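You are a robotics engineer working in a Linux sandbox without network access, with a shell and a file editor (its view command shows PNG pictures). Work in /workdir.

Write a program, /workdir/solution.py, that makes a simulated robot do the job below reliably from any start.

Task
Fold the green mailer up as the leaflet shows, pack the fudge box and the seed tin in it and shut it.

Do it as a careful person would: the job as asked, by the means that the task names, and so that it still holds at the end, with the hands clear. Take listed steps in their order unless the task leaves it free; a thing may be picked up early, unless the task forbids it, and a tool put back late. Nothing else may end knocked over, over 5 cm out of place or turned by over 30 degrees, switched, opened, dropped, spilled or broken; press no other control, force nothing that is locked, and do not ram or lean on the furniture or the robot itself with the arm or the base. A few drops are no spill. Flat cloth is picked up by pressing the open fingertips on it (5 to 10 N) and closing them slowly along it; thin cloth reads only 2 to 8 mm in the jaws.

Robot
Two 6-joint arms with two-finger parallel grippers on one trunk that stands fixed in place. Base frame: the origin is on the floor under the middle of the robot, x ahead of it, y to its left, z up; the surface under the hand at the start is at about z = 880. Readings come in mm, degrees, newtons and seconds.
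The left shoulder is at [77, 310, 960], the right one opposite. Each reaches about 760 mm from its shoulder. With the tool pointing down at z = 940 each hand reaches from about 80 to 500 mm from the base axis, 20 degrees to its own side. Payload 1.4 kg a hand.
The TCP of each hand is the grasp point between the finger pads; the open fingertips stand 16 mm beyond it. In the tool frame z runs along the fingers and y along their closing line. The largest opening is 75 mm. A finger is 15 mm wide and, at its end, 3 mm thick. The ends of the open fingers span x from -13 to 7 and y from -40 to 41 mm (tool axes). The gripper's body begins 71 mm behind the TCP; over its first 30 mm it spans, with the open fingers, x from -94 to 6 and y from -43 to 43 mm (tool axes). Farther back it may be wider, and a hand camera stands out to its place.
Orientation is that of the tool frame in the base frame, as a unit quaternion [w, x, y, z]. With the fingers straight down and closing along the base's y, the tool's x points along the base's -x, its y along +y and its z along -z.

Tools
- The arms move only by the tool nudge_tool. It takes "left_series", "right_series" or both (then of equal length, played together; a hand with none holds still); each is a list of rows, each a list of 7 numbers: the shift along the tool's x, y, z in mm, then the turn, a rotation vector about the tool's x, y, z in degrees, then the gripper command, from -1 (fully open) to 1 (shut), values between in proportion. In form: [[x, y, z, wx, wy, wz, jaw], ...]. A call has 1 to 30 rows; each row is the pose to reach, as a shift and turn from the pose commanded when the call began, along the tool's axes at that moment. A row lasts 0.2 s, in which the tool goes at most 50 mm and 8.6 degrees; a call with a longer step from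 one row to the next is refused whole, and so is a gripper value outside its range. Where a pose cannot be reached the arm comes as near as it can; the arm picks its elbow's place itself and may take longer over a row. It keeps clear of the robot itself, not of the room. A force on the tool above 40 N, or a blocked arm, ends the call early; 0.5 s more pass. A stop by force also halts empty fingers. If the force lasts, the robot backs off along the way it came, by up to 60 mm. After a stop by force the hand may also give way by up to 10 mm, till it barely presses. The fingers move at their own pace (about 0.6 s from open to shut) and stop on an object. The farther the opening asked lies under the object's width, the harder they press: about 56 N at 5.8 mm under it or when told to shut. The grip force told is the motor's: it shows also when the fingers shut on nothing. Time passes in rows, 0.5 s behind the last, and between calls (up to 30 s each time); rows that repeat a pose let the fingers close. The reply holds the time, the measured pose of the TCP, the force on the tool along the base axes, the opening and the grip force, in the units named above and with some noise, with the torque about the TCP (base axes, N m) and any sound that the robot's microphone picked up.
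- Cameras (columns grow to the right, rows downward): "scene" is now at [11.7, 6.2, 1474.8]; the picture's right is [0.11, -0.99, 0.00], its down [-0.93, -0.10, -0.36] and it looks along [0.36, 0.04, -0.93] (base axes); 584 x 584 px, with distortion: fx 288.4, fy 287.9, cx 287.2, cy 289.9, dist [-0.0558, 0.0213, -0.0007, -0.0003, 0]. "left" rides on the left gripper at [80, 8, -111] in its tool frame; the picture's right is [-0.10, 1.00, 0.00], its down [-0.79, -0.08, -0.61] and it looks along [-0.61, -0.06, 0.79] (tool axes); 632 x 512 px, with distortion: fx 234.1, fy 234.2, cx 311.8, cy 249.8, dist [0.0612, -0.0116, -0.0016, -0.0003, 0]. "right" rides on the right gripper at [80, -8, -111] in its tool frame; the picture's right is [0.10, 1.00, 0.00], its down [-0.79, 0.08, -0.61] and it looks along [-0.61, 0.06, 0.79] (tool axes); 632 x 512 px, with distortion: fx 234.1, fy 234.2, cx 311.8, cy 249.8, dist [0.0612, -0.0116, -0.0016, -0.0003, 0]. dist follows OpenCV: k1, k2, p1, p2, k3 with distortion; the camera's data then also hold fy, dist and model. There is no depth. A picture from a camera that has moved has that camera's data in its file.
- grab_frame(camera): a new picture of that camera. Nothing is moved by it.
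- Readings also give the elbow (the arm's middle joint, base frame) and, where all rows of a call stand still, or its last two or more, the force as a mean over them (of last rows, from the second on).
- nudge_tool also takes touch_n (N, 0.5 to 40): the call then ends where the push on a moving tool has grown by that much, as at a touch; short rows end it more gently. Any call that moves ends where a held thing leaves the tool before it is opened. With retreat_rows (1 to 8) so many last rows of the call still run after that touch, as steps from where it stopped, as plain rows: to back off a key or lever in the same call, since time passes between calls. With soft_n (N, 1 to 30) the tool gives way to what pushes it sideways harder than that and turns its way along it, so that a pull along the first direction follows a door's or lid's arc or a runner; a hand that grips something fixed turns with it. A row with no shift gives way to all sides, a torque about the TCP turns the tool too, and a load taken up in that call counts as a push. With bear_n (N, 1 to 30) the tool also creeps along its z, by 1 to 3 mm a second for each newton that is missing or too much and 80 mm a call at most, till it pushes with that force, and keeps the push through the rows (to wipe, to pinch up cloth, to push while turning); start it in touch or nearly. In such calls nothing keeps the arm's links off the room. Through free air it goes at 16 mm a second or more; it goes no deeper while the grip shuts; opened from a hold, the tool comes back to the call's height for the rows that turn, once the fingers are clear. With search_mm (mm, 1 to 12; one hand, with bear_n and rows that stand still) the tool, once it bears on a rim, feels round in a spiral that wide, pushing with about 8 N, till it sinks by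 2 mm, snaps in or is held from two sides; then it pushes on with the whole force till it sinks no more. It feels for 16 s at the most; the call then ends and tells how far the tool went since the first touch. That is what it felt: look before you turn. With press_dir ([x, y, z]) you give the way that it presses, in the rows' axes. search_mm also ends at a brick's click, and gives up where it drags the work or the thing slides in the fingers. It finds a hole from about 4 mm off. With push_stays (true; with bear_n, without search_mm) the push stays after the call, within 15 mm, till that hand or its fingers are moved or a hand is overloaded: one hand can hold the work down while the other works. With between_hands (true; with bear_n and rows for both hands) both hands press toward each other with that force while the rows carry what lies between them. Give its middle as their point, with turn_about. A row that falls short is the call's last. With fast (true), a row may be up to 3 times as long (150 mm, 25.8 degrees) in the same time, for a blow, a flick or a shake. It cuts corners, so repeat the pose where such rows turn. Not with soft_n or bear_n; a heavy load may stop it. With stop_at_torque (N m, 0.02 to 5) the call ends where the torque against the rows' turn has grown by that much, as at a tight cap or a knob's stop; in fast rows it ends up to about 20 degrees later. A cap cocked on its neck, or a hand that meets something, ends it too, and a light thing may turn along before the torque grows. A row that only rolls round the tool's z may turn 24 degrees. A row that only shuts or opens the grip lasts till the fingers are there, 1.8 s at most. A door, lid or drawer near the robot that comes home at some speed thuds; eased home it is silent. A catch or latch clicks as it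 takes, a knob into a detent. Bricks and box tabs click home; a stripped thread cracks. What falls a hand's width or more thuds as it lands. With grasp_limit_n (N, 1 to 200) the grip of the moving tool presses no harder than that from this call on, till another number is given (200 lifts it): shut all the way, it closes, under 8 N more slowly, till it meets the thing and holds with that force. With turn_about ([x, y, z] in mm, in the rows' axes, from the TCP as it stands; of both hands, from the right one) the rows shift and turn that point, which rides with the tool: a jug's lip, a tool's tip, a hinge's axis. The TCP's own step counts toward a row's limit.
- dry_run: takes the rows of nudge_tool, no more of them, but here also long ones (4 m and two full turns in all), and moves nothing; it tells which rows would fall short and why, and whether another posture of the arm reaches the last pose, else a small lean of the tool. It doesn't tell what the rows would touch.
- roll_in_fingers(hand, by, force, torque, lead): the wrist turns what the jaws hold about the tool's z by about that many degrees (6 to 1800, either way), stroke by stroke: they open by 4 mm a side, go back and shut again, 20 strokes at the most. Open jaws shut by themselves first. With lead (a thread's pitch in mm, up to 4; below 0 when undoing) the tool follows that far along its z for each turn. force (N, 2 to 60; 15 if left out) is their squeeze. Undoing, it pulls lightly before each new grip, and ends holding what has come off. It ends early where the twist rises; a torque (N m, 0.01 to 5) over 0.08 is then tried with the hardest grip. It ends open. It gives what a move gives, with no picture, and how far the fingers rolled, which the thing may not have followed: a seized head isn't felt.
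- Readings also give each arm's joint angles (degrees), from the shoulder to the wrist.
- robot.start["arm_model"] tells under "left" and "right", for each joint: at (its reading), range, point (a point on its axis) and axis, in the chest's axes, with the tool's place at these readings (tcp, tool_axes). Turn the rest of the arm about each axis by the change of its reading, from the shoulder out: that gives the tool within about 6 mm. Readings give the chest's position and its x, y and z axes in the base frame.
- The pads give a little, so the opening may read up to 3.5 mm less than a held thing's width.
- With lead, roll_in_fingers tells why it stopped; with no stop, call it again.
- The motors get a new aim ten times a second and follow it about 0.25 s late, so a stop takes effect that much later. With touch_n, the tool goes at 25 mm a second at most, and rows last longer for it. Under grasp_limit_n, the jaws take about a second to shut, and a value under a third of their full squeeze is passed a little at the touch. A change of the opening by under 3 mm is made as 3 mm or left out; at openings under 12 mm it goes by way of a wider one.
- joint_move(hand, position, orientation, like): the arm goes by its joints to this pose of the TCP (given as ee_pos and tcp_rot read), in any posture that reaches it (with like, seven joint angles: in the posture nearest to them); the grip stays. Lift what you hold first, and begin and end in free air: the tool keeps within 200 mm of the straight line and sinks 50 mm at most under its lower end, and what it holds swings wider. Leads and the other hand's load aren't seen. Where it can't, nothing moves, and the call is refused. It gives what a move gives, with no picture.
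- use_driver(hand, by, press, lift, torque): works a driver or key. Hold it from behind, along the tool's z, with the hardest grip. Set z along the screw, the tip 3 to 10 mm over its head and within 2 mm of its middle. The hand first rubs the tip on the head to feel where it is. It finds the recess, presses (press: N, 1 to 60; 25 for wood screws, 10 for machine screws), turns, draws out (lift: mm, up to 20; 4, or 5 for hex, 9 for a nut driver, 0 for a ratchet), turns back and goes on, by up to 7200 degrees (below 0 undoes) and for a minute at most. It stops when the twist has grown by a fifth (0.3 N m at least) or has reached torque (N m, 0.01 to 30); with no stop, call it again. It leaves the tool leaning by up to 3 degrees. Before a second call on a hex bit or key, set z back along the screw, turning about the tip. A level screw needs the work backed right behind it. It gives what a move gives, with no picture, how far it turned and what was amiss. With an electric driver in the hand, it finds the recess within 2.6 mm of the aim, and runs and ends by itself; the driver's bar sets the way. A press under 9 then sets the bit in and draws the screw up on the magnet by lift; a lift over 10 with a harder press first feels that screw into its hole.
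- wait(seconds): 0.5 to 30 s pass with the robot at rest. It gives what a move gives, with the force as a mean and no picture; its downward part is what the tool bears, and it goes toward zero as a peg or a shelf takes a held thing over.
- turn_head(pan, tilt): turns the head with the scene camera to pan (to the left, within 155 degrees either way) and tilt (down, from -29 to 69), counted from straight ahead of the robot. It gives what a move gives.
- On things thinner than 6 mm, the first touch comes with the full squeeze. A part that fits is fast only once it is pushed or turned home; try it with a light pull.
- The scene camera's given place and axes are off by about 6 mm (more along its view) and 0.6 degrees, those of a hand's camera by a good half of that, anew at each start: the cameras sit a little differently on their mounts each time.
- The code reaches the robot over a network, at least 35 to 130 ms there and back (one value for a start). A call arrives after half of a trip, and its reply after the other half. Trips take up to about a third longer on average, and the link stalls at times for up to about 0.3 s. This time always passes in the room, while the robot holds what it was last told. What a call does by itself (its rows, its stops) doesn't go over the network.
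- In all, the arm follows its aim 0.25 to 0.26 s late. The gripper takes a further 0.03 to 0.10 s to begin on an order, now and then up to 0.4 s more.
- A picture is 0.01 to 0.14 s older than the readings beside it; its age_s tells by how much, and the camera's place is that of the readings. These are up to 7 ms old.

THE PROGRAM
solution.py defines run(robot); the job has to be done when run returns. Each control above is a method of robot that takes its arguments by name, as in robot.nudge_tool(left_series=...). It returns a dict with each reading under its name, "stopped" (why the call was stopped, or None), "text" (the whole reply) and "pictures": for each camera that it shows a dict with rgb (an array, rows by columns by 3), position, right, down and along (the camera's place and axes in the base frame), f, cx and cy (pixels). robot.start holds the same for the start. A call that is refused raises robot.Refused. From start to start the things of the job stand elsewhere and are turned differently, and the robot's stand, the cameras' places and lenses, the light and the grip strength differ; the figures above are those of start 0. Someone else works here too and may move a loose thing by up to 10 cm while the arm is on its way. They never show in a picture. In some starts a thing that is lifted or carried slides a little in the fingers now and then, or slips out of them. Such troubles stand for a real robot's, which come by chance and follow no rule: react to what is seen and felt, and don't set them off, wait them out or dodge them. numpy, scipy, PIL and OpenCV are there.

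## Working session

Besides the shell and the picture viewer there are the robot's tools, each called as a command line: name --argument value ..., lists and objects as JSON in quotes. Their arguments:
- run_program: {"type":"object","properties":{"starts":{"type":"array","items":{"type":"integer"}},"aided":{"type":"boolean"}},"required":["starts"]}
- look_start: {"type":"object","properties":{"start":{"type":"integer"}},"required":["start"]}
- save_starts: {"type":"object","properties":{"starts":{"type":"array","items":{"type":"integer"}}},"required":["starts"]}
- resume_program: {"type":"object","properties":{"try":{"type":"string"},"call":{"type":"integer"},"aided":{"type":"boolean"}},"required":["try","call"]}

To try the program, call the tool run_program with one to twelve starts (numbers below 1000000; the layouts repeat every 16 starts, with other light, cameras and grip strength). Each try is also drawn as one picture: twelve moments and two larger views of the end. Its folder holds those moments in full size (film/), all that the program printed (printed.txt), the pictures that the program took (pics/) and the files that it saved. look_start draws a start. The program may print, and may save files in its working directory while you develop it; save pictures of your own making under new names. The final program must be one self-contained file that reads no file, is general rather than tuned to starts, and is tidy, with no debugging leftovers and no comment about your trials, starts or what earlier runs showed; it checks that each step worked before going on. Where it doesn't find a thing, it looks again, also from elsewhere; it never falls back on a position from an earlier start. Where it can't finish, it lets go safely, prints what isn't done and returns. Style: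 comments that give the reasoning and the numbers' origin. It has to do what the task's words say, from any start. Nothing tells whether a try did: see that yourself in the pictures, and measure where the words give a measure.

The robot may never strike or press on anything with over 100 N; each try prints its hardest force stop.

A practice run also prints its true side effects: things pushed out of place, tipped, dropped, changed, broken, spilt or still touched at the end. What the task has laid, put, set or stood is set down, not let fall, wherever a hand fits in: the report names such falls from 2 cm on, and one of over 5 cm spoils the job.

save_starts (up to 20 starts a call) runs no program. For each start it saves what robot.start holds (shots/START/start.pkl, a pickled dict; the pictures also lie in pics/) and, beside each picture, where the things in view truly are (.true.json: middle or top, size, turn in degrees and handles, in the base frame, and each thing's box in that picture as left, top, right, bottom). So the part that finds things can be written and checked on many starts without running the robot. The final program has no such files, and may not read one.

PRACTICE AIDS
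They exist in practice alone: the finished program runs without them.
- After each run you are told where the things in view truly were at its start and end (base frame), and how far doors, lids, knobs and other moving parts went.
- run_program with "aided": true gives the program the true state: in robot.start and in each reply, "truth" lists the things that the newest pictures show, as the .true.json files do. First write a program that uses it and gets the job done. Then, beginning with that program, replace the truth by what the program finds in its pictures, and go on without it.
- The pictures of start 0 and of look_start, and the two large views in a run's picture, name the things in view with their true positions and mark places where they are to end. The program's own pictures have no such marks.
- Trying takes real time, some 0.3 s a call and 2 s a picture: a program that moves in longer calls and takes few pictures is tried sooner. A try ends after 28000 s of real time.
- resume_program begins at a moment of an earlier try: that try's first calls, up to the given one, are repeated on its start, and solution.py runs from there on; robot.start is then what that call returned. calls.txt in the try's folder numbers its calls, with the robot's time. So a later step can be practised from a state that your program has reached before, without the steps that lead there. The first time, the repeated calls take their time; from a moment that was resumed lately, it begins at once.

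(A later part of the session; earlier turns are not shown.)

View /tmp/v.png

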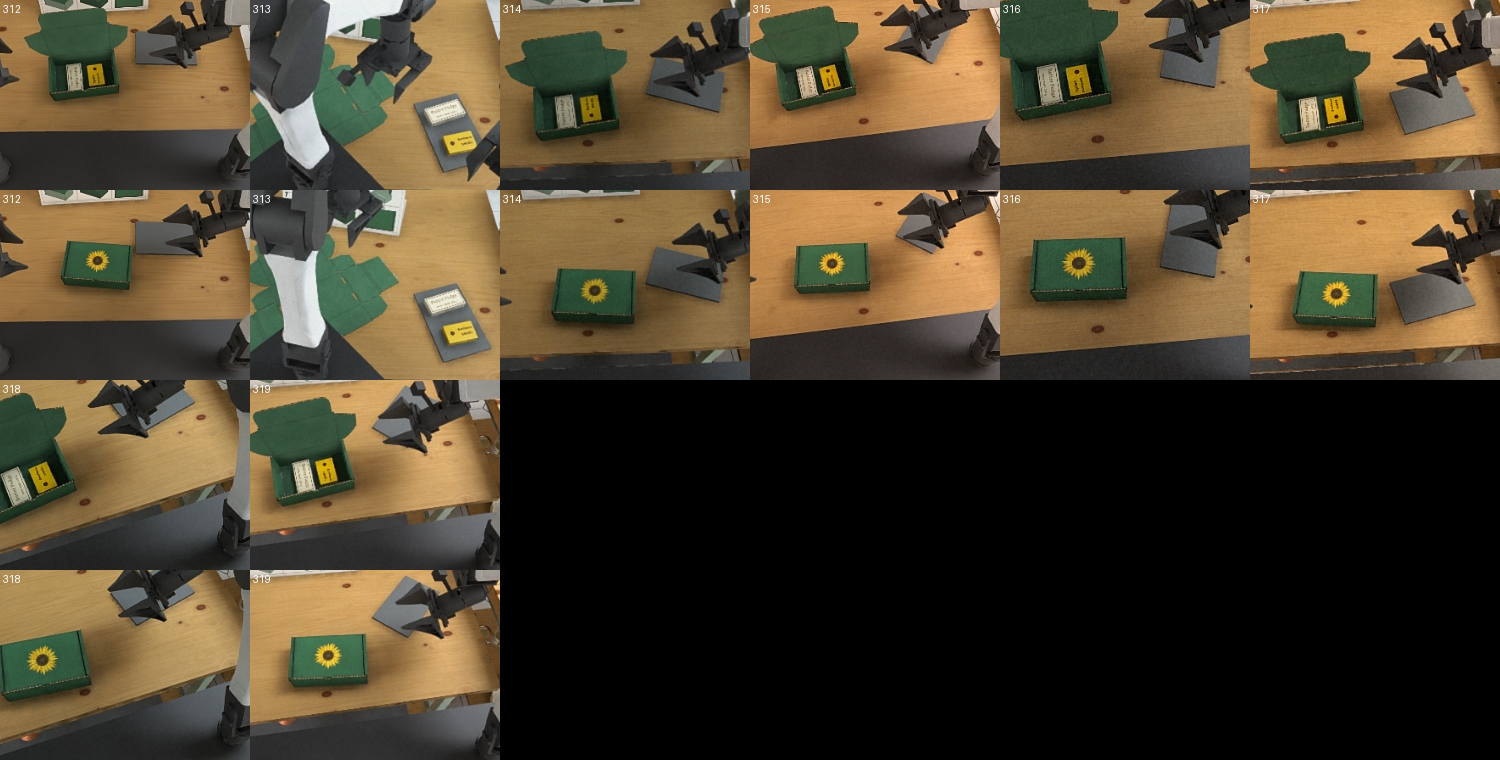

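run_program --starts '[320,321,322,323,324,325,326,327]'

```text
start 320: the program ran to its end; ended at 541 s after 351 calls; force stops 0; side effects: none; picture: runs/097_start320/film.png
truly, at the start (base frame, mm): green mailer middle [352.0, 92.0, 741.0], turned -76.0 degrees; fudge box middle [465.0, -228.0, 759.0], turned 94.0 degrees; green mailer inside top [356.0, 93.0, 743.0], turned -76.0 degrees; seed tin middle [565.0, -226.0, 758.0], turned 87.0 degrees; coffee bean beaker middle [390.0, -600.0, 920.0], turned 90.0 degrees; green mailer front wall middle [257.0, 67.0, 741.0], turned to 0.0 degrees (shut 90.0, open 0.0); sponge middle [535.0, -505.0, 896.0]; green mailer left outer wall middle [317.0, 229.0, 741.0], turned to 0.0 degrees (shut 90.0, open 0.0); green mailer left front ear middle [224.0, 198.0, 741.0], turned to -0.0 degrees (shut 90.0, open 0.0); green mailer back wall middle [448.0, 117.0, 741.0], turned to -0.0 degrees (shut 90.0, open 0.0); green mailer left wall top middle [308.0, 263.0, 741.0], turned to 0.0 degrees (shut 90.0, open 0.0); green mailer right outer wall middle [388.0, -44.0, 741.0], turned to 0.0 degrees (shut 90.0, open 0.0); green mailer left back ear middle [413.0, 247.0, 741.0], turned to 0.0 degrees (shut 90.0, open 0.0); green mailer right front ear middle [291.0, -63.0, 741.0], turned to -0.0 degrees (shut 90.0, open 0.0); green mailer left inner wall middle [299.0, 298.0, 741.0], turned to 0.0 degrees (shut 90.0, open 0.0); green mailer right wall top middle [397.0, -79.0, 741.0], turned to 0.0 degrees (shut 90.0, open 0.0)
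truly, at the end (base frame, mm): green mailer middle [377.0, 55.0, 741.0], turned -98.0 degrees; green mailer left wall top middle [391.0, 159.0, 807.0], turned to 81.2 degrees (shut 90.0, open 0.0); green mailer right wall top middle [363.0, -50.0, 807.0], turned to 81.5 degrees (shut 90.0, open 0.0); green mailer left outer wall middle [392.0, 162.0, 774.0], turned to 89.6 degrees (shut 90.0, open 0.0); green mailer right outer wall middle [363.0, -53.0, 774.0], turned to 89.6 degrees (shut 90.0, open 0.0); green mailer left inner wall middle [391.0, 155.0, 776.0], turned to 98.1 degrees (shut 90.0, open 0.0); green mailer right inner wall middle [364.0, -46.0, 775.0], turned to 97.8 degrees (shut 90.0, open 0.0); green mailer right lid wing middle [365.0, -36.0, 780.0], turned to 103.2 degrees (shut 90.0, open 0.0); gift board middle [515.0, -227.0, 744.0], turned 91.0 degrees; green mailer lid middle [377.0, 55.0, 804.0], turned to 90.9 degrees (shut 90.0, open 0.0); green mailer front wall middle [311.0, 64.0, 774.0], turned to 89.2 degrees (shut 90.0, open 0.0); green mailer tuck flap middle [314.0, 63.0, 773.0], turned to 88.8 degrees (shut 90.0, open 0.0); green mailer back wall middle [442.0, 46.0, 774.0], turned to 91.2 degrees (shut 90.0, open 0.0); sponge middle [535.0, -505.0, 896.0]; coffee bean beaker middle [390.0, -600.0, 920.0], turned 90.0 degrees
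truly, parts that move: green mailer front wall turns from 90 (shut) to 0 (open) degrees: 0 at the start, 0 to 152 on the way, 89.2 at the end; green mailer left outer wall turns from 90 (shut) to 0 (open) degrees: 0 at the start, 0 to 90.4 on the way, 89.6 at the end; green mailer left front ear turns from 90 (shut) to 0 (open) degrees: -0 at the start, -47.6 to 169.7 on the way, 89.6 at the end; green mailer back wall turns from 90 (shut) to 0 (open) degrees: -0 at the start, -0 to 91.2 on the way, 91.2 at the end; green mailer left wall top turns from 90 (shut) to 0 (open) degrees: 0 at the start, 0 to 99.1 on the way, 81.2 at the end; green mailer right outer wall turns from 90 (shut) to 0 (open) degrees: 0 at the start, -0.1 to 90.4 on the way, 89.6 at the end; green mailer left back ear turns from 90 (shut) to 0 (open) degrees: 0 at the start, -1.3 to 161.1 on the way, 89.6 at the end; green mailer right front ear turns from 90 (shut) to 0 (open) degrees: -0 at the start, -47.6 to 156.3 on the way, 89.6 at the end

start 321: the program ran to its end; ended at 501 s after 343 calls; force stops 0; side effects: none; picture: runs/097_start321/film.png
truly, at the start (base frame, mm): green mailer middle [369.0, 151.0, 741.0], turned -92.0 degrees; fudge box middle [481.0, -165.0, 759.0], turned -50.0 degrees; green mailer inside top [373.0, 151.0, 743.0], turned -92.0 degrees; seed tin middle [401.0, -225.0, 758.0], turned -57.0 degrees; coffee bean beaker middle [390.0, -600.0, 920.0], turned 90.0 degrees; green mailer front wall middle [270.0, 154.0, 741.0], turned to 0.0 degrees (shut 90.0, open 0.0); green mailer left front ear middle [275.0, 289.0, 741.0], turned to -0.0 degrees (shut 90.0, open 0.0); green mailer right front ear middle [268.0, 19.0, 741.0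], turned to -0.0 degrees (shut 90.0, open 0.0); sponge middle [535.0, -505.0, 896.0]; green mailer left outer wall middle [373.0, 292.0, 741.0], turned to 0.0 degrees (shut 90.0, open 0.0); green mailer right outer wall middle [365.0, 10.0, 741.0], turned to 0.0 degrees (shut 90.0, open 0.0); green mailer back wall middle [468.0, 149.0, 741.0], turned to -0.0 degrees (shut 90.0, open 0.0); green mailer left wall top middle [374.0, 328.0, 741.0], turned to 0.0 degrees (shut 90.0, open 0.0); green mailer right wall top middle [364.0, -25.0, 741.0], turned to 0.0 degrees (shut 90.0, open 0.0); green mailer left back ear middle [470.0, 283.0, 741.0], turned to 0.0 degrees (shut 90.0, open 0.0); green mailer left inner wall middle [375.0, 363.0, 741.0], turned to 0.0 degrees (shut 90.0, open 0.0)
truly, at the end (base frame, mm): green mailer middle [377.0, 56.0, 741.0], turned -95.0 degrees; green mailer left wall top middle [386.0, 161.0, 807.0], turned to 80.7 degrees (shut 90.0, open 0.0); green mailer right wall top middle [368.0, -49.0, 807.0], turned to 81.2 degrees (shut 90.0, open 0.0); green mailer left outer wall middle [386.0, 164.0, 774.0], turned to 89.7 degrees (shut 90.0, open 0.0); green mailer left inner wall middle [385.0, 157.0, 776.0], turned to 98.6 degrees (shut 90.0, open 0.0); gift board middle [441.0, -195.0, 744.0], turned -53.0 degrees; green mailer right outer wall middle [367.0, -52.0, 774.0], turned to 89.6 degrees (shut 90.0, open 0.0); green mailer right inner wall middle [368.0, -45.0, 776.0], turned to 98.1 degrees (shut 90.0, open 0.0); green mailer right lid wing middle [369.0, -35.0, 780.0], turned to 103.2 degrees (shut 90.0, open 0.0); green mailer lid middle [377.0, 56.0, 804.0], turned to 90.9 degrees (shut 90.0, open 0.0); green mailer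 front wall middle [310.0, 62.0, 774.0], turned to 89.2 degrees (shut 90.0, open 0.0); green mailer tuck flap middle [313.0, 62.0, 773.0], turned to 88.7 degrees (shut 90.0, open 0.0); green mailer back wall middle [442.0, 51.0, 774.0], turned to 91.2 degrees (shut 90.0, open 0.0); sponge middle [535.0, -505.0, 896.0]; coffee bean beaker middle [390.0, -600.0, 920.0], turned 90.0 degrees
truly, parts that move: green mailer front wall turns from 90 (shut) to 0 (open) degrees: 0 at the start, 0 to 155.3 on the way, 89.2 at the end; green mailer left front ear turns from 90 (shut) to 0 (open) degrees: -0 at the start, -59.3 to 172 on the way, 89.6 at the end; green mailer right front ear turns from 90 (shut) to 0 (open) degrees: -0 at the start, -58.1 to 156.3 on the way, 89.6 at the end; green mailer left outer wall turns from 90 (shut) to 0 (open) degrees: 0 at the start, -0.5 to 90.4 on the way, 89.7 at the end; green mailer right outer wall turns from 90 (shut) to 0 (open) degrees: 0 at the start, -0.1 to 90.4 on the way, 89.6 at the end; green mailer back wall turns from 90 (shut) to 0 (open) degrees: -0 at the start, -0 to 91.2 on the way, 91.2 at the end; green mailer left wall top turns from 90 (shut) to 0 (open) degrees: 0 at the start, 0 to 99.1 on the way, 80.7 at the end; green mailer right wall top turns from 90 (shut) to 0 (open) degrees: 0 at the start, -0.5 to 99.3 on the way, 81.2 at the end

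start 322: the program ran to its end; ended at 533 s after 348 calls; force stops 0; side effects: none; picture: runs/097_start322/film.png
truly, at the start (base frame, mm): green mailer middle [428.0, 110.0, 741.0], turned -31.0 degrees; fudge box middle [400.0, -291.0, 759.0], turned 65.0 degrees; green mailer inside top [430.0, 114.0, 743.0], turned -31.0 degrees; seed tin middle [488.0, -338.0, 758.0], turned 58.0 degrees; coffee bean beaker middle [390.0, -700.0, 920.0], turned 90.0 degrees; green mailer left front ear middle [262.0, 97.0, 741.0], turned to -0.0 degrees (shut 90.0, open 0.0); green mailer front wall middle [376.0, 26.0, 741.0], turned to 0.0 degrees (shut 90.0, open 0.0); green mailer left outer wall middle [307.0, 184.0, 741.0], turned to 0.0 degrees (shut 90.0, open 0.0); sponge middle [535.0, -605.0, 896.0]; green mailer left wall top middle [277.0, 203.0, 741.0], turned to 0.0 degrees (shut 90.0, open 0.0); green mailer left inner wall middle [247.0, 221.0, 741.0], turned to 0.0 degrees (shut 90.0, open 0.0); green mailer left back ear middle [364.0, 264.0, 741.0], turned to 0.0 degrees (shut 90.0, open 0.0); green mailer back wall middle [479.0, 195.0, 741.0], turned to -0.0 degrees (shut 90.0, open 0.0); green mailer right front ear middle [492.0, -43.0, 741.0], turned to -0.0 degrees (shut 90.0, open 0.0); green mailer right outer wall middle [548.0, 37.0, 741.0], turned to 0.0 degrees (shut 90.0, open 0.0); green mailer right wall top middle [578.0, 18.0, 741.0], turned to 0.0 degrees (shut 90.0, open 0.0)
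truly, at the end (base frame, mm): green mailer middle [381.0, 54.0, 741.0], turned -95.0 degrees; green mailer left wall top middle [390.0, 159.0, 807.0], turned to 80.8 degrees (shut 90.0, open 0.0); green mailer right wall top middle [371.0, -50.0, 807.0], turned to 81.1 degrees (shut 90.0, open 0.0); green mailer left outer wall middle [391.0, 162.0, 774.0], turned to 89.6 degrees (shut 90.0, open 0.0); green mailer left inner wall middle [390.0, 155.0, 776.0], turned to 98.5 degrees (shut 90.0, open 0.0); green mailer right outer wall middle [370.0, -54.0, 774.0], turned to 89.6 degrees (shut 90.0, open 0.0); green mailer right inner wall middle [371.0, -46.0, 776.0], turned to 98.2 degrees (shut 90.0, open 0.0); green mailer right lid wing middle [372.0, -37.0, 780.0], turned to 103.2 degrees (shut 90.0, open 0.0); green mailer lid middle [381.0, 54.0, 804.0], turned to 90.9 degrees (shut 90.0, open 0.0); gift board middle [444.0, -314.0, 744.0], turned 62.0 degrees; green mailer front wall middle [314.0, 61.0, 774.0], turned to 89.2 degrees (shut 90.0, open 0.0); green mailer tuck flap middle [317.0, 60.0, 773.0], turned to 88.7 degrees (shut 90.0, open 0.0); green mailer back wall middle [446.0, 48.0, 774.0], turned to 91.2 degrees (shut 90.0, open 0.0)
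truly, parts that move: green mailer left front ear turns from 90 (shut) to 0 (open) degrees: -0 at the start, -47.7 to 171.5 on the way, 89.6 at the end; green mailer front wall turns from 90 (shut) to 0 (open) degrees: 0 at the start, 0 to 152 on the way, 89.2 at the end; green mailer left outer wall turns from 90 (shut) to 0 (open) degrees: 0 at the start, 0 to 90.4 on the way, 89.6 at the end; green mailer left wall top turns from 90 (shut) to 0 (open) degrees: 0 at the start, 0 to 99.1 on the way, 80.8 at the end; green mailer left inner wall turns from 90 (shut) to 0 (open) degrees: 0 at the start, 0 to 108.2 on the way, 98.5 at the end; green mailer left back ear turns from 90 (shut) to 0 (open) degrees: 0 at the start, -1.4 to 158.7 on the way, 89.6 at the end; green mailer back wall turns from 90 (shut) to 0 (open) degrees: -0 at the start, -0 to 91.2 on the way, 91.2 at the end; green mailer right front ear turns from 90 (shut) to 0 (open) degrees: -0 at the start, -44.9 to 161.5 on the way, 89.6 at the end

start 323: the program ran to its end; ended at 711 s after 487 calls; force stops 0; side effects: none; picture: runs/097_start323/film.png
truly, at the start (base frame, mm): green mailer middle [331.0, 84.0, 741.0], turned -59.0 degrees; fudge box middle [416.0, -285.0, 759.0], turned 120.0 degrees; green mailer inside top [335.0, 86.0, 743.0], turned -59.0 degrees; seed tin middle [505.0, -240.0, 758.0], turned 113.0 degrees; coffee bean beaker middle [340.0, -650.0, 920.0], turned 90.0 degrees; green mailer front wall middle [247.0, 33.0, 741.0], turned to 0.0 degrees (shut 90.0, open 0.0); green mailer left front ear middle [178.0, 149.0, 741.0], turned to -0.0 degrees (shut 90.0, open 0.0); green mailer left outer wall middle [258.0, 204.0, 741.0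], turned to 0.0 degrees (shut 90.0, open 0.0); sponge middle [485.0, -555.0, 896.0]; green mailer left wall top middle [240.0, 235.0, 741.0], turned to 0.0 degrees (shut 90.0, open 0.0); green mailer back wall middle [416.0, 135.0, 741.0], turned to -0.0 degrees (shut 90.0, open 0.0); green mailer right front ear middle [318.0, -82.0, 741.0], turned to -0.0 degrees (shut 90.0, open 0.0); green mailer left back ear middle [345.0, 250.0, 741.0], turned to 0.0 degrees (shut 90.0, open 0.0); green mailer left inner wall middle [221.0, 265.0, 741.0], turned to 0.0 degrees (shut 90.0, open 0.0); green mailer right outer wall middle [404.0, -37.0, 741.0], turned to 0.0 degrees (shut 90.0, open 0.0); green mailer right wall top middle [423.0, -67.0, 741.0], turned to 0.0 degrees (shut 90.0, open 0.0)
truly, at the end (base frame, mm): green mailer middle [381.0, 52.0, 741.0], turned -95.0 degrees; green mailer left wall top middle [391.0, 157.0, 807.0], turned to 81.7 degrees (shut 90.0, open 0.0); green mailer right wall top middle [372.0, -53.0, 807.0], turned to 82.3 degrees (shut 90.0, open 0.0); green mailer left outer wall middle [391.0, 160.0, 774.0], turned to 89.6 degrees (shut 90.0, open 0.0); green mailer left inner wall middle [391.0, 153.0, 775.0], turned to 97.6 degrees (shut 90.0, open 0.0); green mailer right outer wall middle [372.0, -56.0, 774.0], turned to 89.6 degrees (shut 90.0, open 0.0); green mailer right inner wall middle [372.0, -49.0, 775.0], turned to 97.0 degrees (shut 90.0, open 0.0); green mailer right lid wing middle [373.0, -39.0, 780.0], turned to 103.2 degrees (shut 90.0, open 0.0); gift board middle [468.0, -286.0, 744.0], turned 116.0 degrees; green mailer lid middle [382.0, 52.0, 804.0], turned to 90.9 degrees (shut 90.0, open 0.0); green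 mailer front wall middle [315.0, 58.0, 774.0], turned to 89.2 degrees (shut 90.0, open 0.0); green mailer tuck flap middle [318.0, 58.0, 773.0], turned to 88.7 degrees (shut 90.0, open 0.0); green mailer back wall middle [447.0, 46.0, 774.0], turned to 91.2 degrees (shut 90.0, open 0.0); green mailer leaflet middle [765.0, 157.0, 873.0], turned -96.0 degrees
truly, parts that move: green mailer front wall turns from 90 (shut) to 0 (open) degrees: 0 at the start, 0 to 155.2 on the way, 89.2 at the end; green mailer left front ear turns from 90 (shut) to 0 (open) degrees: -0 at the start, -58.9 to 172 on the way, 89.6 at the end; green mailer left outer wall turns from 90 (shut) to 0 (open) degrees: 0 at the start, 0 to 90.4 on the way, 89.6 at the end; green mailer left wall top turns from 90 (shut) to 0 (open) degrees: 0 at the start, 0 to 98.3 on the way, 81.7 at the end; green mailer back wall turns from 90 (shut) to 0 (open) degrees: -0 at the start, -0 to 91.2 on the way, 91.2 at the end; green mailer right front ear turns from 90 (shut) to 0 (open) degrees: -0 at the start, -59.2 to 156.7 on the way, 89.6 at the end; green mailer left back ear turns from 90 (shut) to 0 (open) degrees: 0 at the start, -1.3 to 158 on the way, 89.6 at the end; green mailer left inner wall turns from 90 (shut) to 0 (open) degrees: 0 at the start, 0 to 109 on the way, 97.6 at the end
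raise the front wall: the blank lay too near and had to be slid out first
raise the back wall: the left hand cannot reach
lock the left side: the tabs do not click
lock the left side: the tabs do not click

start 324: the program ran to its end; ended at 504 s after 350 calls; force stops 0; side effects: none; picture: runs/097_start324/film.png
truly, at the start (base frame, mm): green mailer middle [484.0, 166.0, 741.0], turned -62.0 degrees; fudge box middle [507.0, -293.0, 759.0], turned 24.0 degrees; green mailer inside top [487.0, 168.0, 743.0], turned -62.0 degrees; seed tin middle [543.0, -386.0, 758.0], turned 17.0 degrees; green mailer left inner wall middle [385.0, 353.0, 741.0], turned to 0.0 degrees (shut 90.0, open 0.0); coffee bean beaker middle [440.0, -700.0, 920.0], turned 90.0 degrees; green mailer left wall top middle [401.0, 322.0, 741.0], turned to 0.0 degrees (shut 90.0, open 0.0); green mailer left front ear middle [334.0, 240.0, 741.0], turned to -0.0 degrees (shut 90.0, open 0.0); green mailer left outer wall middle [418.0, 291.0, 741.0], turned to 0.0 degrees (shut 90.0, open 0.0); green mailer left back ear middle [507.0, 331.0, 741.0], turned to 0.0 degrees (shut 90.0, open 0.0); sponge middle [585.0, -605.0, 896.0]; gift board middle [525.0, -339.0, 744.0], turned 21.0 degrees; green mailer front wall middle [396.0, 120.0, 741.0], turned to 0.0 degrees (shut 90.0, open 0.0); green mailer left lid wing middle [602.0, 365.0, 741.0], turned to 0.0 degrees (shut 90.0, open 0.0)
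truly, at the end (base frame, mm): green mailer middle [378.0, 53.0, 741.0], turned -97.0 degrees; green mailer left wall top middle [391.0, 157.0, 807.0], turned to 81.2 degrees (shut 90.0, open 0.0); green mailer right wall top middle [365.0, -51.0, 807.0], turned to 81.1 degrees (shut 90.0, open 0.0); green mailer left outer wall middle [391.0, 161.0, 774.0], turned to 89.6 degrees (shut 90.0, open 0.0); green mailer left inner wall middle [390.0, 154.0, 776.0], turned to 98.1 degrees (shut 90.0, open 0.0); green mailer right outer wall middle [365.0, -55.0, 774.0], turned to 89.6 degrees (shut 90.0, open 0.0); green mailer right inner wall middle [366.0, -48.0, 776.0], turned to 98.1 degrees (shut 90.0, open 0.0); green mailer right lid wing middle [367.0, -38.0, 780.0], turned to 103.2 degrees (shut 90.0, open 0.0); green mailer lid middle [378.0, 53.0, 804.0], turned to 90.9 degrees (shut 90.0, open 0.0); green mailer front wall middle [311.0, 61.0, 774.0], turned to 89.2 degrees (shut 90.0, open 0.0); green mailer tuck flap middle [314.0, 61.0, 773.0], turned to 88.8 degrees (shut 90.0, open 0.0); green mailer back wall middle [443.0, 45.0, 774.0], turned to 91.2 degrees (shut 90.0, open 0.0); gift board middle [525.0, -339.0, 744.0], turned 21.0 degrees
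truly, parts that move: green mailer left inner wall turns from 90 (shut) to 0 (open) degrees: 0 at the start, 0 to 108.3 on the way, 98.1 at the end; green mailer left wall top turns from 90 (shut) to 0 (open) degrees: 0 at the start, 0 to 99.2 on the way, 81.2 at the end; green mailer left front ear turns from 90 (shut) to 0 (open) degrees: -0 at the start, -60.9 to 170.2 on the way, 89.6 at the end; green mailer left outer wall turns from 90 (shut) to 0 (open) degrees: 0 at the start, 0 to 90.4 on the way, 89.6 at the end; green mailer left back ear turns from 90 (shut) to 0 (open) degrees: 0 at the start, -0.8 to 159 on the way, 89.6 at the end; green mailer front wall turns from 90 (shut) to 0 (open) degrees: 0 at the start, 0 to 156 on the way, 89.2 at the end; green mailer left lid wing turns from 90 (shut) to 0 (open) degrees: 0 at the start, -24.2 to 172 on the way, 99.4 at the end; green mailer back wall turns from 90 (shut) to 0 (open) degrees: -0 at the start, -0 to 91.2 on the way, 91.2 at the end

start 325: the program ran to its end; ended at 511 s after 357 calls; force stops 0; side effects: none; picture: runs/097_start325/film.png
truly, at the start (base frame, mm): green mailer middle [310.0, 138.0, 741.0], turned -79.0 degrees; fudge box middle [300.0, -295.0, 759.0], turned 153.0 degrees; green mailer inside top [314.0, 138.0, 743.0], turned -79.0 degrees; seed tin middle [350.0, -209.0, 758.0], turned 146.0 degrees; gift board middle [325.0, -252.0, 744.0], turned 150.0 degrees; green mailer right inner wall middle [352.0, -70.0, 741.0], turned to 0.0 degrees (shut 90.0, open 0.0); green mailer right wall top middle [345.0, -36.0, 741.0], turned to 0.0 degrees (shut 90.0, open 0.0); green mailer right outer wall middle [338.0, -1.0, 741.0], turned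 to 0.0 degrees (shut 90.0, open 0.0); green mailer front wall middle [213.0, 118.0, 741.0], turned to 0.0 degrees (shut 90.0, open 0.0); green mailer right front ear middle [241.0, -14.0, 741.0], turned to -0.0 degrees (shut 90.0, open 0.0); green mailer right back ear middle [433.0, 25.0, 741.0], turned to 0.0 degrees (shut 90.0, open 0.0); green mailer back wall middle [407.0, 157.0, 741.0], turned to -0.0 degrees (shut 90.0, open 0.0); green mailer left front ear middle [187.0, 250.0, 741.0], turned to -0.0 degrees (shut 90.0, open 0.0); green mailer left outer wall middle [282.0, 276.0, 741.0], turned to 0.0 degrees (shut 90.0, open 0.0); green mailer left wall top middle [275.0, 311.0, 741.0], turned to 0.0 degrees (shut 90.0, open 0.0); green mailer right lid wing middle [528.0, 58.0, 741.0], turned to 0.0 degrees (shut 90.0, open 0.0)
truly, at the end (base frame, mm): green mailer middle [376.0, 52.0, 741.0], turned -99.0 degrees; green mailer left wall top middle [392.0, 156.0, 807.0], turned to 80.7 degrees (shut 90.0, open 0.0); green mailer right wall top middle [360.0, -52.0, 807.0], turned to 80.9 degrees (shut 90.0, open 0.0); green mailer left outer wall middle [392.0, 160.0, 774.0], turned to 89.6 degrees (shut 90.0, open 0.0); green mailer right outer wall middle [360.0, -55.0, 774.0], turned to 89.6 degrees (shut 90.0, open 0.0); green mailer left inner wall middle [391.0, 153.0, 776.0], turned to 98.6 degrees (shut 90.0, open 0.0); green mailer right inner wall middle [361.0, -48.0, 776.0], turned to 98.4 degrees (shut 90.0, open 0.0); green mailer right lid wing middle [362.0, -38.0, 780.0], turned to 103.2 degrees (shut 90.0, open 0.0); gift board middle [325.0, -252.0, 744.0], turned 150.0 degrees; green mailer lid middle [376.0, 52.0, 804.0], turned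 to 90.9 degrees (shut 90.0, open 0.0); green mailer front wall middle [310.0, 62.0, 774.0], turned to 89.2 degrees (shut 90.0, open 0.0); green mailer tuck flap middle [313.0, 62.0, 773.0], turned to 88.8 degrees (shut 90.0, open 0.0); green mailer back wall middle [441.0, 42.0, 774.0], turned to 91.2 degrees (shut 90.0, open 0.0); sponge middle [535.0, -555.0, 896.0]; green mailer leaflet middle [832.0, -28.0, 873.0], turned -81.0 degrees
truly, parts that move: green mailer right inner wall turns from 90 (shut) to 0 (open) degrees: 0 at the start, 0 to 111.2 on the way, 98.4 at the end; green mailer right wall top turns from 90 (shut) to 0 (open) degrees: 0 at the start, -0.5 to 99.3 on the way, 80.9 at the end; green mailer right outer wall turns from 90 (shut) to 0 (open) degrees: 0 at the start, 0 to 90.9 on the way, 89.6 at the end; green mailer front wall turns from 90 (shut) to 0 (open) degrees: 0 at the start, 0 to 154.9 on the way, 89.2 at the end; green mailer right front ear turns from 90 (shut) to 0 (open) degrees: -0 at the start, -57.9 to 166.6 on the way, 89.6 at the end; green mailer right back ear turns from 90 (shut) to 0 (open) degrees: 0 at the start, -1.3 to 158.5 on the way, 89.6 at the end; green mailer back wall turns from 90 (shut) to 0 (open) degrees: -0 at the start, -0 to 91.2 on the way, 91.2 at the end; green mailer left front ear turns from 90 (shut) to 0 (open) degrees: -0 at the start, -57.9 to 172 on the way, 89.6 at the end

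start 326: the program ran to its end; ended at 521 s after 350 calls; force stops 0; side effects: none; picture: runs/097_start326/film.png
truly, at the start (base frame, mm): green mailer middle [430.0, 118.0, 741.0], turned -112.0 degrees; fudge box middle [493.0, -296.0, 759.0], turned -76.0 degrees; green mailer inside top [434.0, 117.0, 743.0], turned -112.0 degrees; seed tin middle [395.0, -315.0, 758.0], turned -83.0 degrees; coffee bean beaker middle [440.0, -700.0, 920.0], turned 90.0 degrees; green mailer left front ear middle [391.0, 280.0, 741.0], turned to -0.0 degrees (shut 90.0, open 0.0); green mailer left inner wall middle [511.0, 314.0, 741.0], turned to 0.0 degrees (shut 90.0, open 0.0); gift board middle [444.0, -305.0, 744.0], turned -79.0 degrees; green mailer left wall top middle [498.0, 282.0, 741.0], turned to 0.0 degrees (shut 90.0, open 0.0); sponge middle [585.0, -605.0, 896.0]; green mailer left outer wall middle [484.0, 249.0, 741.0], turned to 0.0 degrees (shut 90.0, open 0.0); green mailer front wall middle [339.0, 156.0, 741.0], turned to 0.0 degrees (shut 90.0, open 0.0)
truly, at the end (base frame, mm): green mailer middle [379.0, 53.0, 741.0], turned -96.0 degrees; green mailer left wall top middle [389.0, 157.0, 807.0], turned to 81.1 degrees (shut 90.0, open 0.0); green mailer right wall top middle [368.0, -52.0, 807.0], turned to 81.9 degrees (shut 90.0, open 0.0); green mailer left outer wall middle [389.0, 161.0, 774.0], turned to 89.6 degrees (shut 90.0, open 0.0); green mailer left inner wall middle [389.0, 153.0, 776.0], turned to 98.2 degrees (shut 90.0, open 0.0); green mailer right outer wall middle [368.0, -55.0, 774.0], turned to 89.6 degrees (shut 90.0, open 0.0); green mailer right inner wall middle [368.0, -48.0,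 775.0], turned to 97.5 degrees (shut 90.0, open 0.0); green mailer right lid wing middle [369.0, -38.0, 780.0], turned to 103.2 degrees (shut 90.0, open 0.0); gift board middle [444.0, -305.0, 744.0], turned -79.0 degrees; green mailer lid middle [379.0, 53.0, 804.0], turned to 90.9 degrees (shut 90.0, open 0.0); green mailer front wall middle [312.0, 59.0, 774.0], turned to 89.2 degrees (shut 90.0, open 0.0); green mailer tuck flap middle [315.0, 59.0, 773.0], turned to 88.8 degrees (shut 90.0, open 0.0); green mailer back wall middle [444.0, 46.0, 774.0], turned to 91.2 degrees (shut 90.0, open 0.0)
truly, parts that move: green mailer left front ear turns from 90 (shut) to 0 (open) degrees: -0 at the start, -44.9 to 171.6 on the way, 89.6 at the end; green mailer left inner wall turns from 90 (shut) to 0 (open) degrees: 0 at the start, 0 to 107.2 on the way, 98.2 at the end; green mailer left wall top turns from 90 (shut) to 0 (open) degrees: 0 at the start, 0 to 98.2 on the way, 81.1 at the end; green mailer left outer wall turns from 90 (shut) to 0 (open) degrees: 0 at the start, -0.1 to 90.4 on the way, 89.6 at the end; green mailer front wall turns from 90 (shut) to 0 (open) degrees: 0 at the start, 0 to 152.1 on the way, 89.2 at the end; green mailer left back ear turns from 90 (shut) to 0 (open) degrees: 0 at the start, -1.2 to 154.5 on the way, 89.6 at the end; green mailer right inner wall turns from 90 (shut) to 0 (open) degrees: 0 at the start, 0 to 107.9 on the way, 97.5 at the end; green mailer right wall top turns from 90 (shut) to 0 (open) degrees: 0 at the start, -0.5 to 99.4 on the way, 81.9 at the end

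start 327: the program ran to its end; ended at 513 s after 344 calls; force stops 0; side effects: none; picture: runs/097_start327/film.png
truly, at the start (base frame, mm): green mailer middle [334.0, 149.0, 741.0], turned -77.0 degrees; fudge box middle [591.0, -39.0, 759.0], turned 18.0 degrees; green mailer inside top [338.0, 150.0, 743.0], turned -77.0 degrees; seed tin middle [616.0, -136.0, 758.0], turned 11.0 degrees; green mailer left outer wall middle [302.0, 286.0, 741.0], turned to 0.0 degrees (shut 90.0, open 0.0); green mailer back wall middle [431.0, 172.0, 741.0], turned to -0.0 degrees (shut 90.0, open 0.0); green mailer left wall top middle [294.0, 321.0, 741.0], turned to 0.0 degrees (shut 90.0, open 0.0); green mailer left back ear middle [398.0, 303.0, 741.0], turned to 0.0 degrees (shut 90.0, open 0.0); green mailer front wall middle [238.0, 127.0, 741.0], turned to 0.0 degrees (shut 90.0, open 0.0); green mailer left front ear middle [208.0, 258.0, 741.0], turned to -0.0 degrees (shut 90.0, open 0.0); green mailer left inner wall middle [286.0, 356.0, 741.0], turned to 0.0 degrees (shut 90.0, open 0.0); green mailer left lid wing middle [499.0, 313.0, 741.0], turned to 0.0 degrees (shut 90.0, open 0.0); green mailer lid middle [526.0, 194.0, 741.0], turned to 0.0 degrees (shut 90.0, open 0.0); green mailer right outer wall middle [367.0, 12.0, 741.0], turned to 0.0 degrees (shut 90.0, open 0.0); green mailer right back ear middle [460.0, 40.0, 741.0], turned to 0.0 degrees (shut 90.0, open 0.0); green mailer right front ear middle [270.0, -4.0, 741.0], turned to -0.0 degrees (shut 90.0, open 0.0)
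truly, at the end (base frame, mm): green mailer middle [376.0, 63.0, 741.0], turned -94.0 degrees; green mailer left wall top middle [383.0, 168.0, 807.0], turned to 80.8 degrees (shut 90.0, open 0.0); green mailer right wall top middle [368.0, -42.0, 807.0], turned to 81.5 degrees (shut 90.0, open 0.0); green mailer left outer wall middle [384.0, 171.0, 774.0], turned to 89.6 degrees (shut 90.0, open 0.0); green mailer left inner wall middle [383.0, 164.0, 776.0], turned to 98.5 degrees (shut 90.0, open 0.0); green mailer right outer wall middle [368.0, -45.0, 774.0], turned to 89.6 degrees (shut 90.0, open 0.0); green mailer right inner wall middle [369.0, -38.0, 775.0], turned to 97.8 degrees (shut 90.0, open 0.0); green mailer right lid wing middle [369.0, -28.0, 780.0], turned to 103.2 degrees (shut 90.0, open 0.0); green mailer lid middle [376.0, 63.0, 804.0], turned to 90.9 degrees (shut 90.0, open 0.0); green mailer front wall middle [309.0, 68.0, 774.0], turned to 89.2 degrees (shut 90.0, open 0.0); green mailer tuck flap middle [312.0, 67.0, 773.0], turned to 88.8 degrees (shut 90.0, open 0.0); green mailer back wall middle [442.0, 58.0, 774.0], turned to 91.2 degrees (shut 90.0, open 0.0); gift board middle [603.0, -88.0, 744.0], turned 15.0 degrees
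truly, parts that move: green mailer left outer wall turns from 90 (shut) to 0 (open) degrees: 0 at the start, 0 to 90.4 on the way, 89.6 at the end; green mailer back wall turns from 90 (shut) to 0 (open) degrees: -0 at the start, -0 to 91.2 on the way, 91.2 at the end; green mailer left wall top turns from 90 (shut) to 0 (open) degrees: 0 at the start, 0 to 99.1 on the way, 80.8 at the end; green mailer left back ear turns from 90 (shut) to 0 (open) degrees: 0 at the start, -1.1 to 158.1 on the way, 89.6 at the end; green mailer front wall turns from 90 (shut) to 0 (open) degrees: 0 at the start, 0 to 153.5 on the way, 89.2 at the end; green mailer left front ear turns from 90 (shut) to 0 (open) degrees: -0 at the start, -53.2 to 172 on the way, 89.6 at the end; green mailer left inner wall turns from 90 (shut) to 0 (open) degrees: 0 at the start, 0 to 108.5 on the way, 98.5 at the end; green mailer left lid wing turns from 90 (shut) to 0 (open) degrees: 0 at the start, -23.9 to 172 on the way, 99.3 at the end
```

```bash
cd /workdir/dev; export OMP_NUM_THREADS=1 OPENBLAS_NUM_THREADS=1; python3 chk.py 097; for s in 320 321 322 323 324 325 326 327; do echo "== $s"; cat ../runs/097_start$s/printed.txt; done; cat chk.py
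```

```text
== 320
== 321
== 322
== 323
raise the front wall: the blank lay too near and had to be slid out first
raise the back wall: the left hand cannot reach
lock the left side: the tabs do not click
lock the left side: the tabs do not click
== 324
== 325
== 326
== 327
"""chk.py run: for each start, the scene picture after packing and the last one"""
import sys,glob,os
from PIL import Image, ImageDraw
ds=sorted(glob.glob(f'/workdir/runs/{sys.argv[1]}_*'),key=lambda d:int(d.split('start')[1])); W=250
im=Image.new('RGB',(W*6,2*190*((len(ds)+5)//6)))
for k,d in enumerate(ds):
    fs=sorted(glob.glob(d+'/pics/*.png')); names=[os.path.basename(f)[4:-4] for f in fs]
    lone=[fs[i] for i in range(1,len(fs)-1) if names[i]=='scene' and names[i+1]!='left']
    last=[f for f in fs if 'scene' in f][-1]
    for j,f in enumerate((lone[-1] if lone else last,last)):
        p=Image.open(f).convert('RGB').crop((170,190,420,380)); ImageDraw.Draw(p).text((3,3),d.split('start')[1],fill='white'); im.paste(p,(W*(k%6),190*(2*(k//6)+j)))
im.save('/tmp/v.png')
```

View /tmp/v.png

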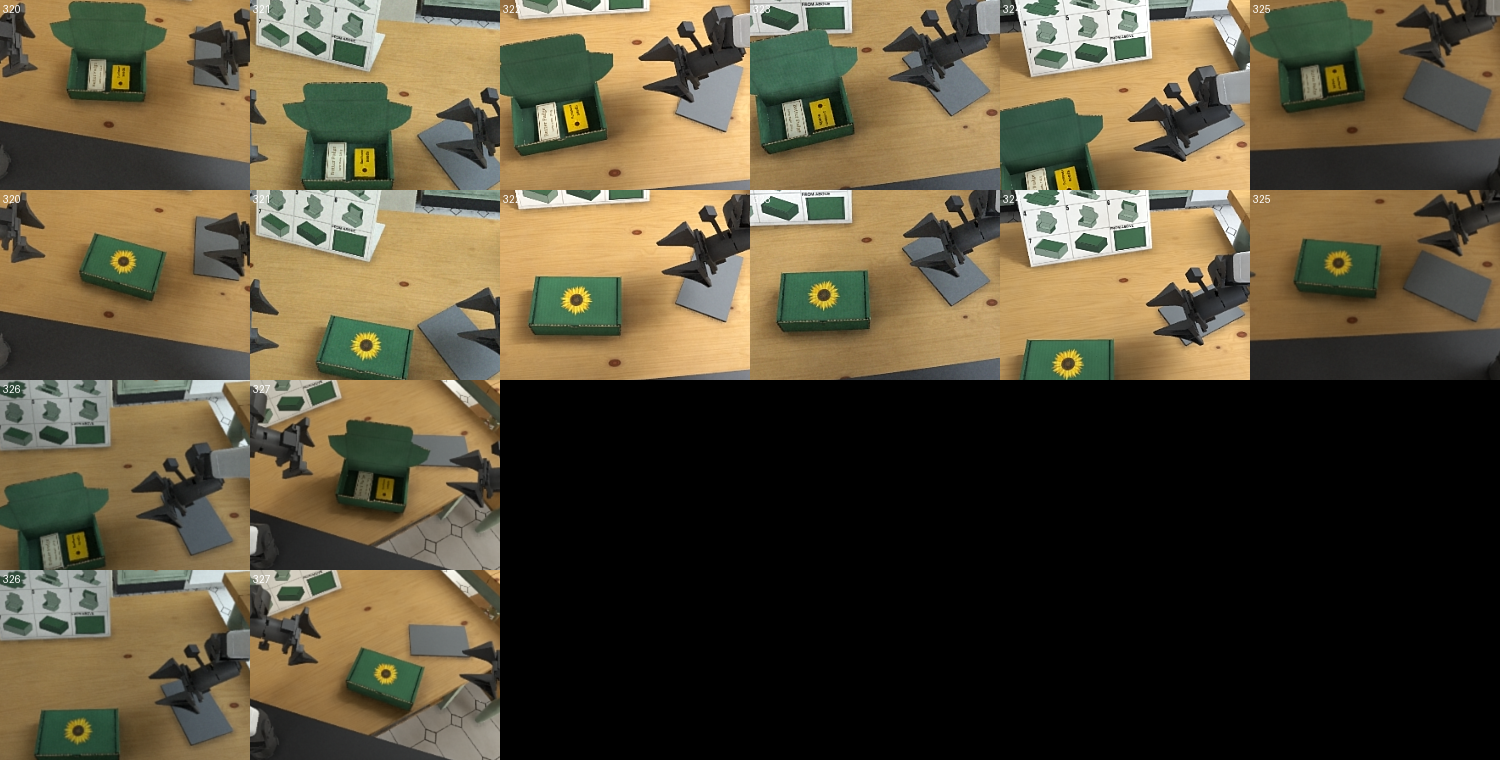

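View /workdir/runs/097_start323/film.png

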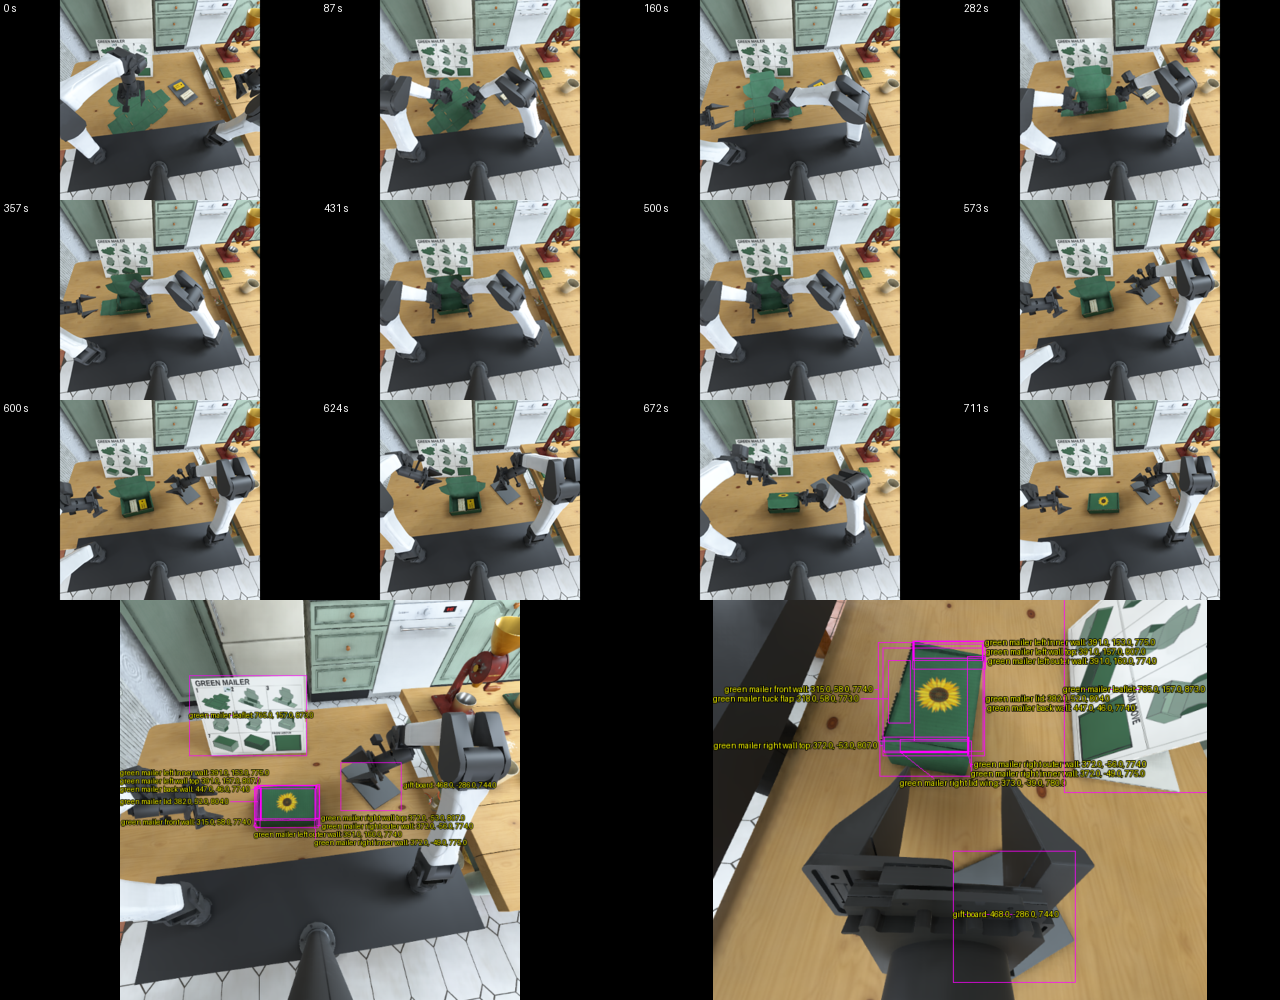

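```bash
cd /workdir; cp solution.py dev/old/final_096.py; grep -n -i "click" runs/097_start323/calls.txt | cut -c1-220; echo; grep -n -i "click" runs/097_start322/calls.txt | cut -c1-220; wc -l src/*; ls runs/096_start313 runs/096_start313/pics; cat runs/096_start313/printed.txt; tail -5 runs/097_start323/calls.txt | cut -c1-300
```

```text
  113 src/a_geometry.py
  156 src/b_arm.py
  102 src/c_mailer.py
  350 src/d_vision.py
  202 src/e_motion.py
  929 src/f_job.py
 1852 total
runs/096_start313:
calls.txt
film
film.png
pics
printed.txt
solution.py

runs/096_start313/pics:
000_left.json
000_left.png
000_right.json
000_right.png
000_scene.json
000_scene.png
006_scene.json
006_scene.png
Stopped: the mailer lies out of reach of the right hand. Not done: raise the front wall; lift the lid; raise the back wall; fold the left ears in; fold the right ears in; lock the right side; lock the left side; pack the fudge box; pack the seed tin; fold wings and flap in; shut the lid.
483 708.1 s nudge_tool
484 711.1 s nudge_tool
485 711.1 s grab_frame
486 711.2 s grab_frame
487 711.3 s grab_frame
```

look_start --start 9

```text
t: 0.0
left_ee_pos: [320.8, 470.3, 952.8]
left_tcp_rot: [0.003, -0.003, 1.0, -0.002]
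left_force: [-0.2, 0.1, -0.6]
left_ft_torque: [0.02, 0.02, 0.0]
left_width: 75.0
left_finger_force: 0.1
left_joint angles: [-29.4, 16.9, 0.0, 91.2, 71.7, 89.6, -29.1]
left_elbow: [143.9, 348.1, 1213.2]
right_ee_pos: [314.4, -347.2, 973.0]
right_tcp_rot: [-0.003, 0.003, 1.0, -0.002]
right_force: [-0.6, 0.1, 0.3]
right_ft_torque: [0.02, 0.01, 0.02]
right_width: 75.0
right_finger_force: 0.0
right_joint angles: [-8.9, 6.8, 0.0, 99.1, 74.4, 90.3, -8.6]
right_elbow: [110.0, -308.1, 1222.0]
chest position: [-0.1, 0.1, 960.0]
chest axes: [[1.0, 0.0, 0.0], [0.0, 1.0, 0.0], [0.0, 0.0, 1.0]]
head pan, tilt: [52.7, 59.8]
pictures: runs/098_start9/pics/000_scene.png, runs/098_start9/pics/000_right.png, runs/098_start9/pics/000_left.png
```

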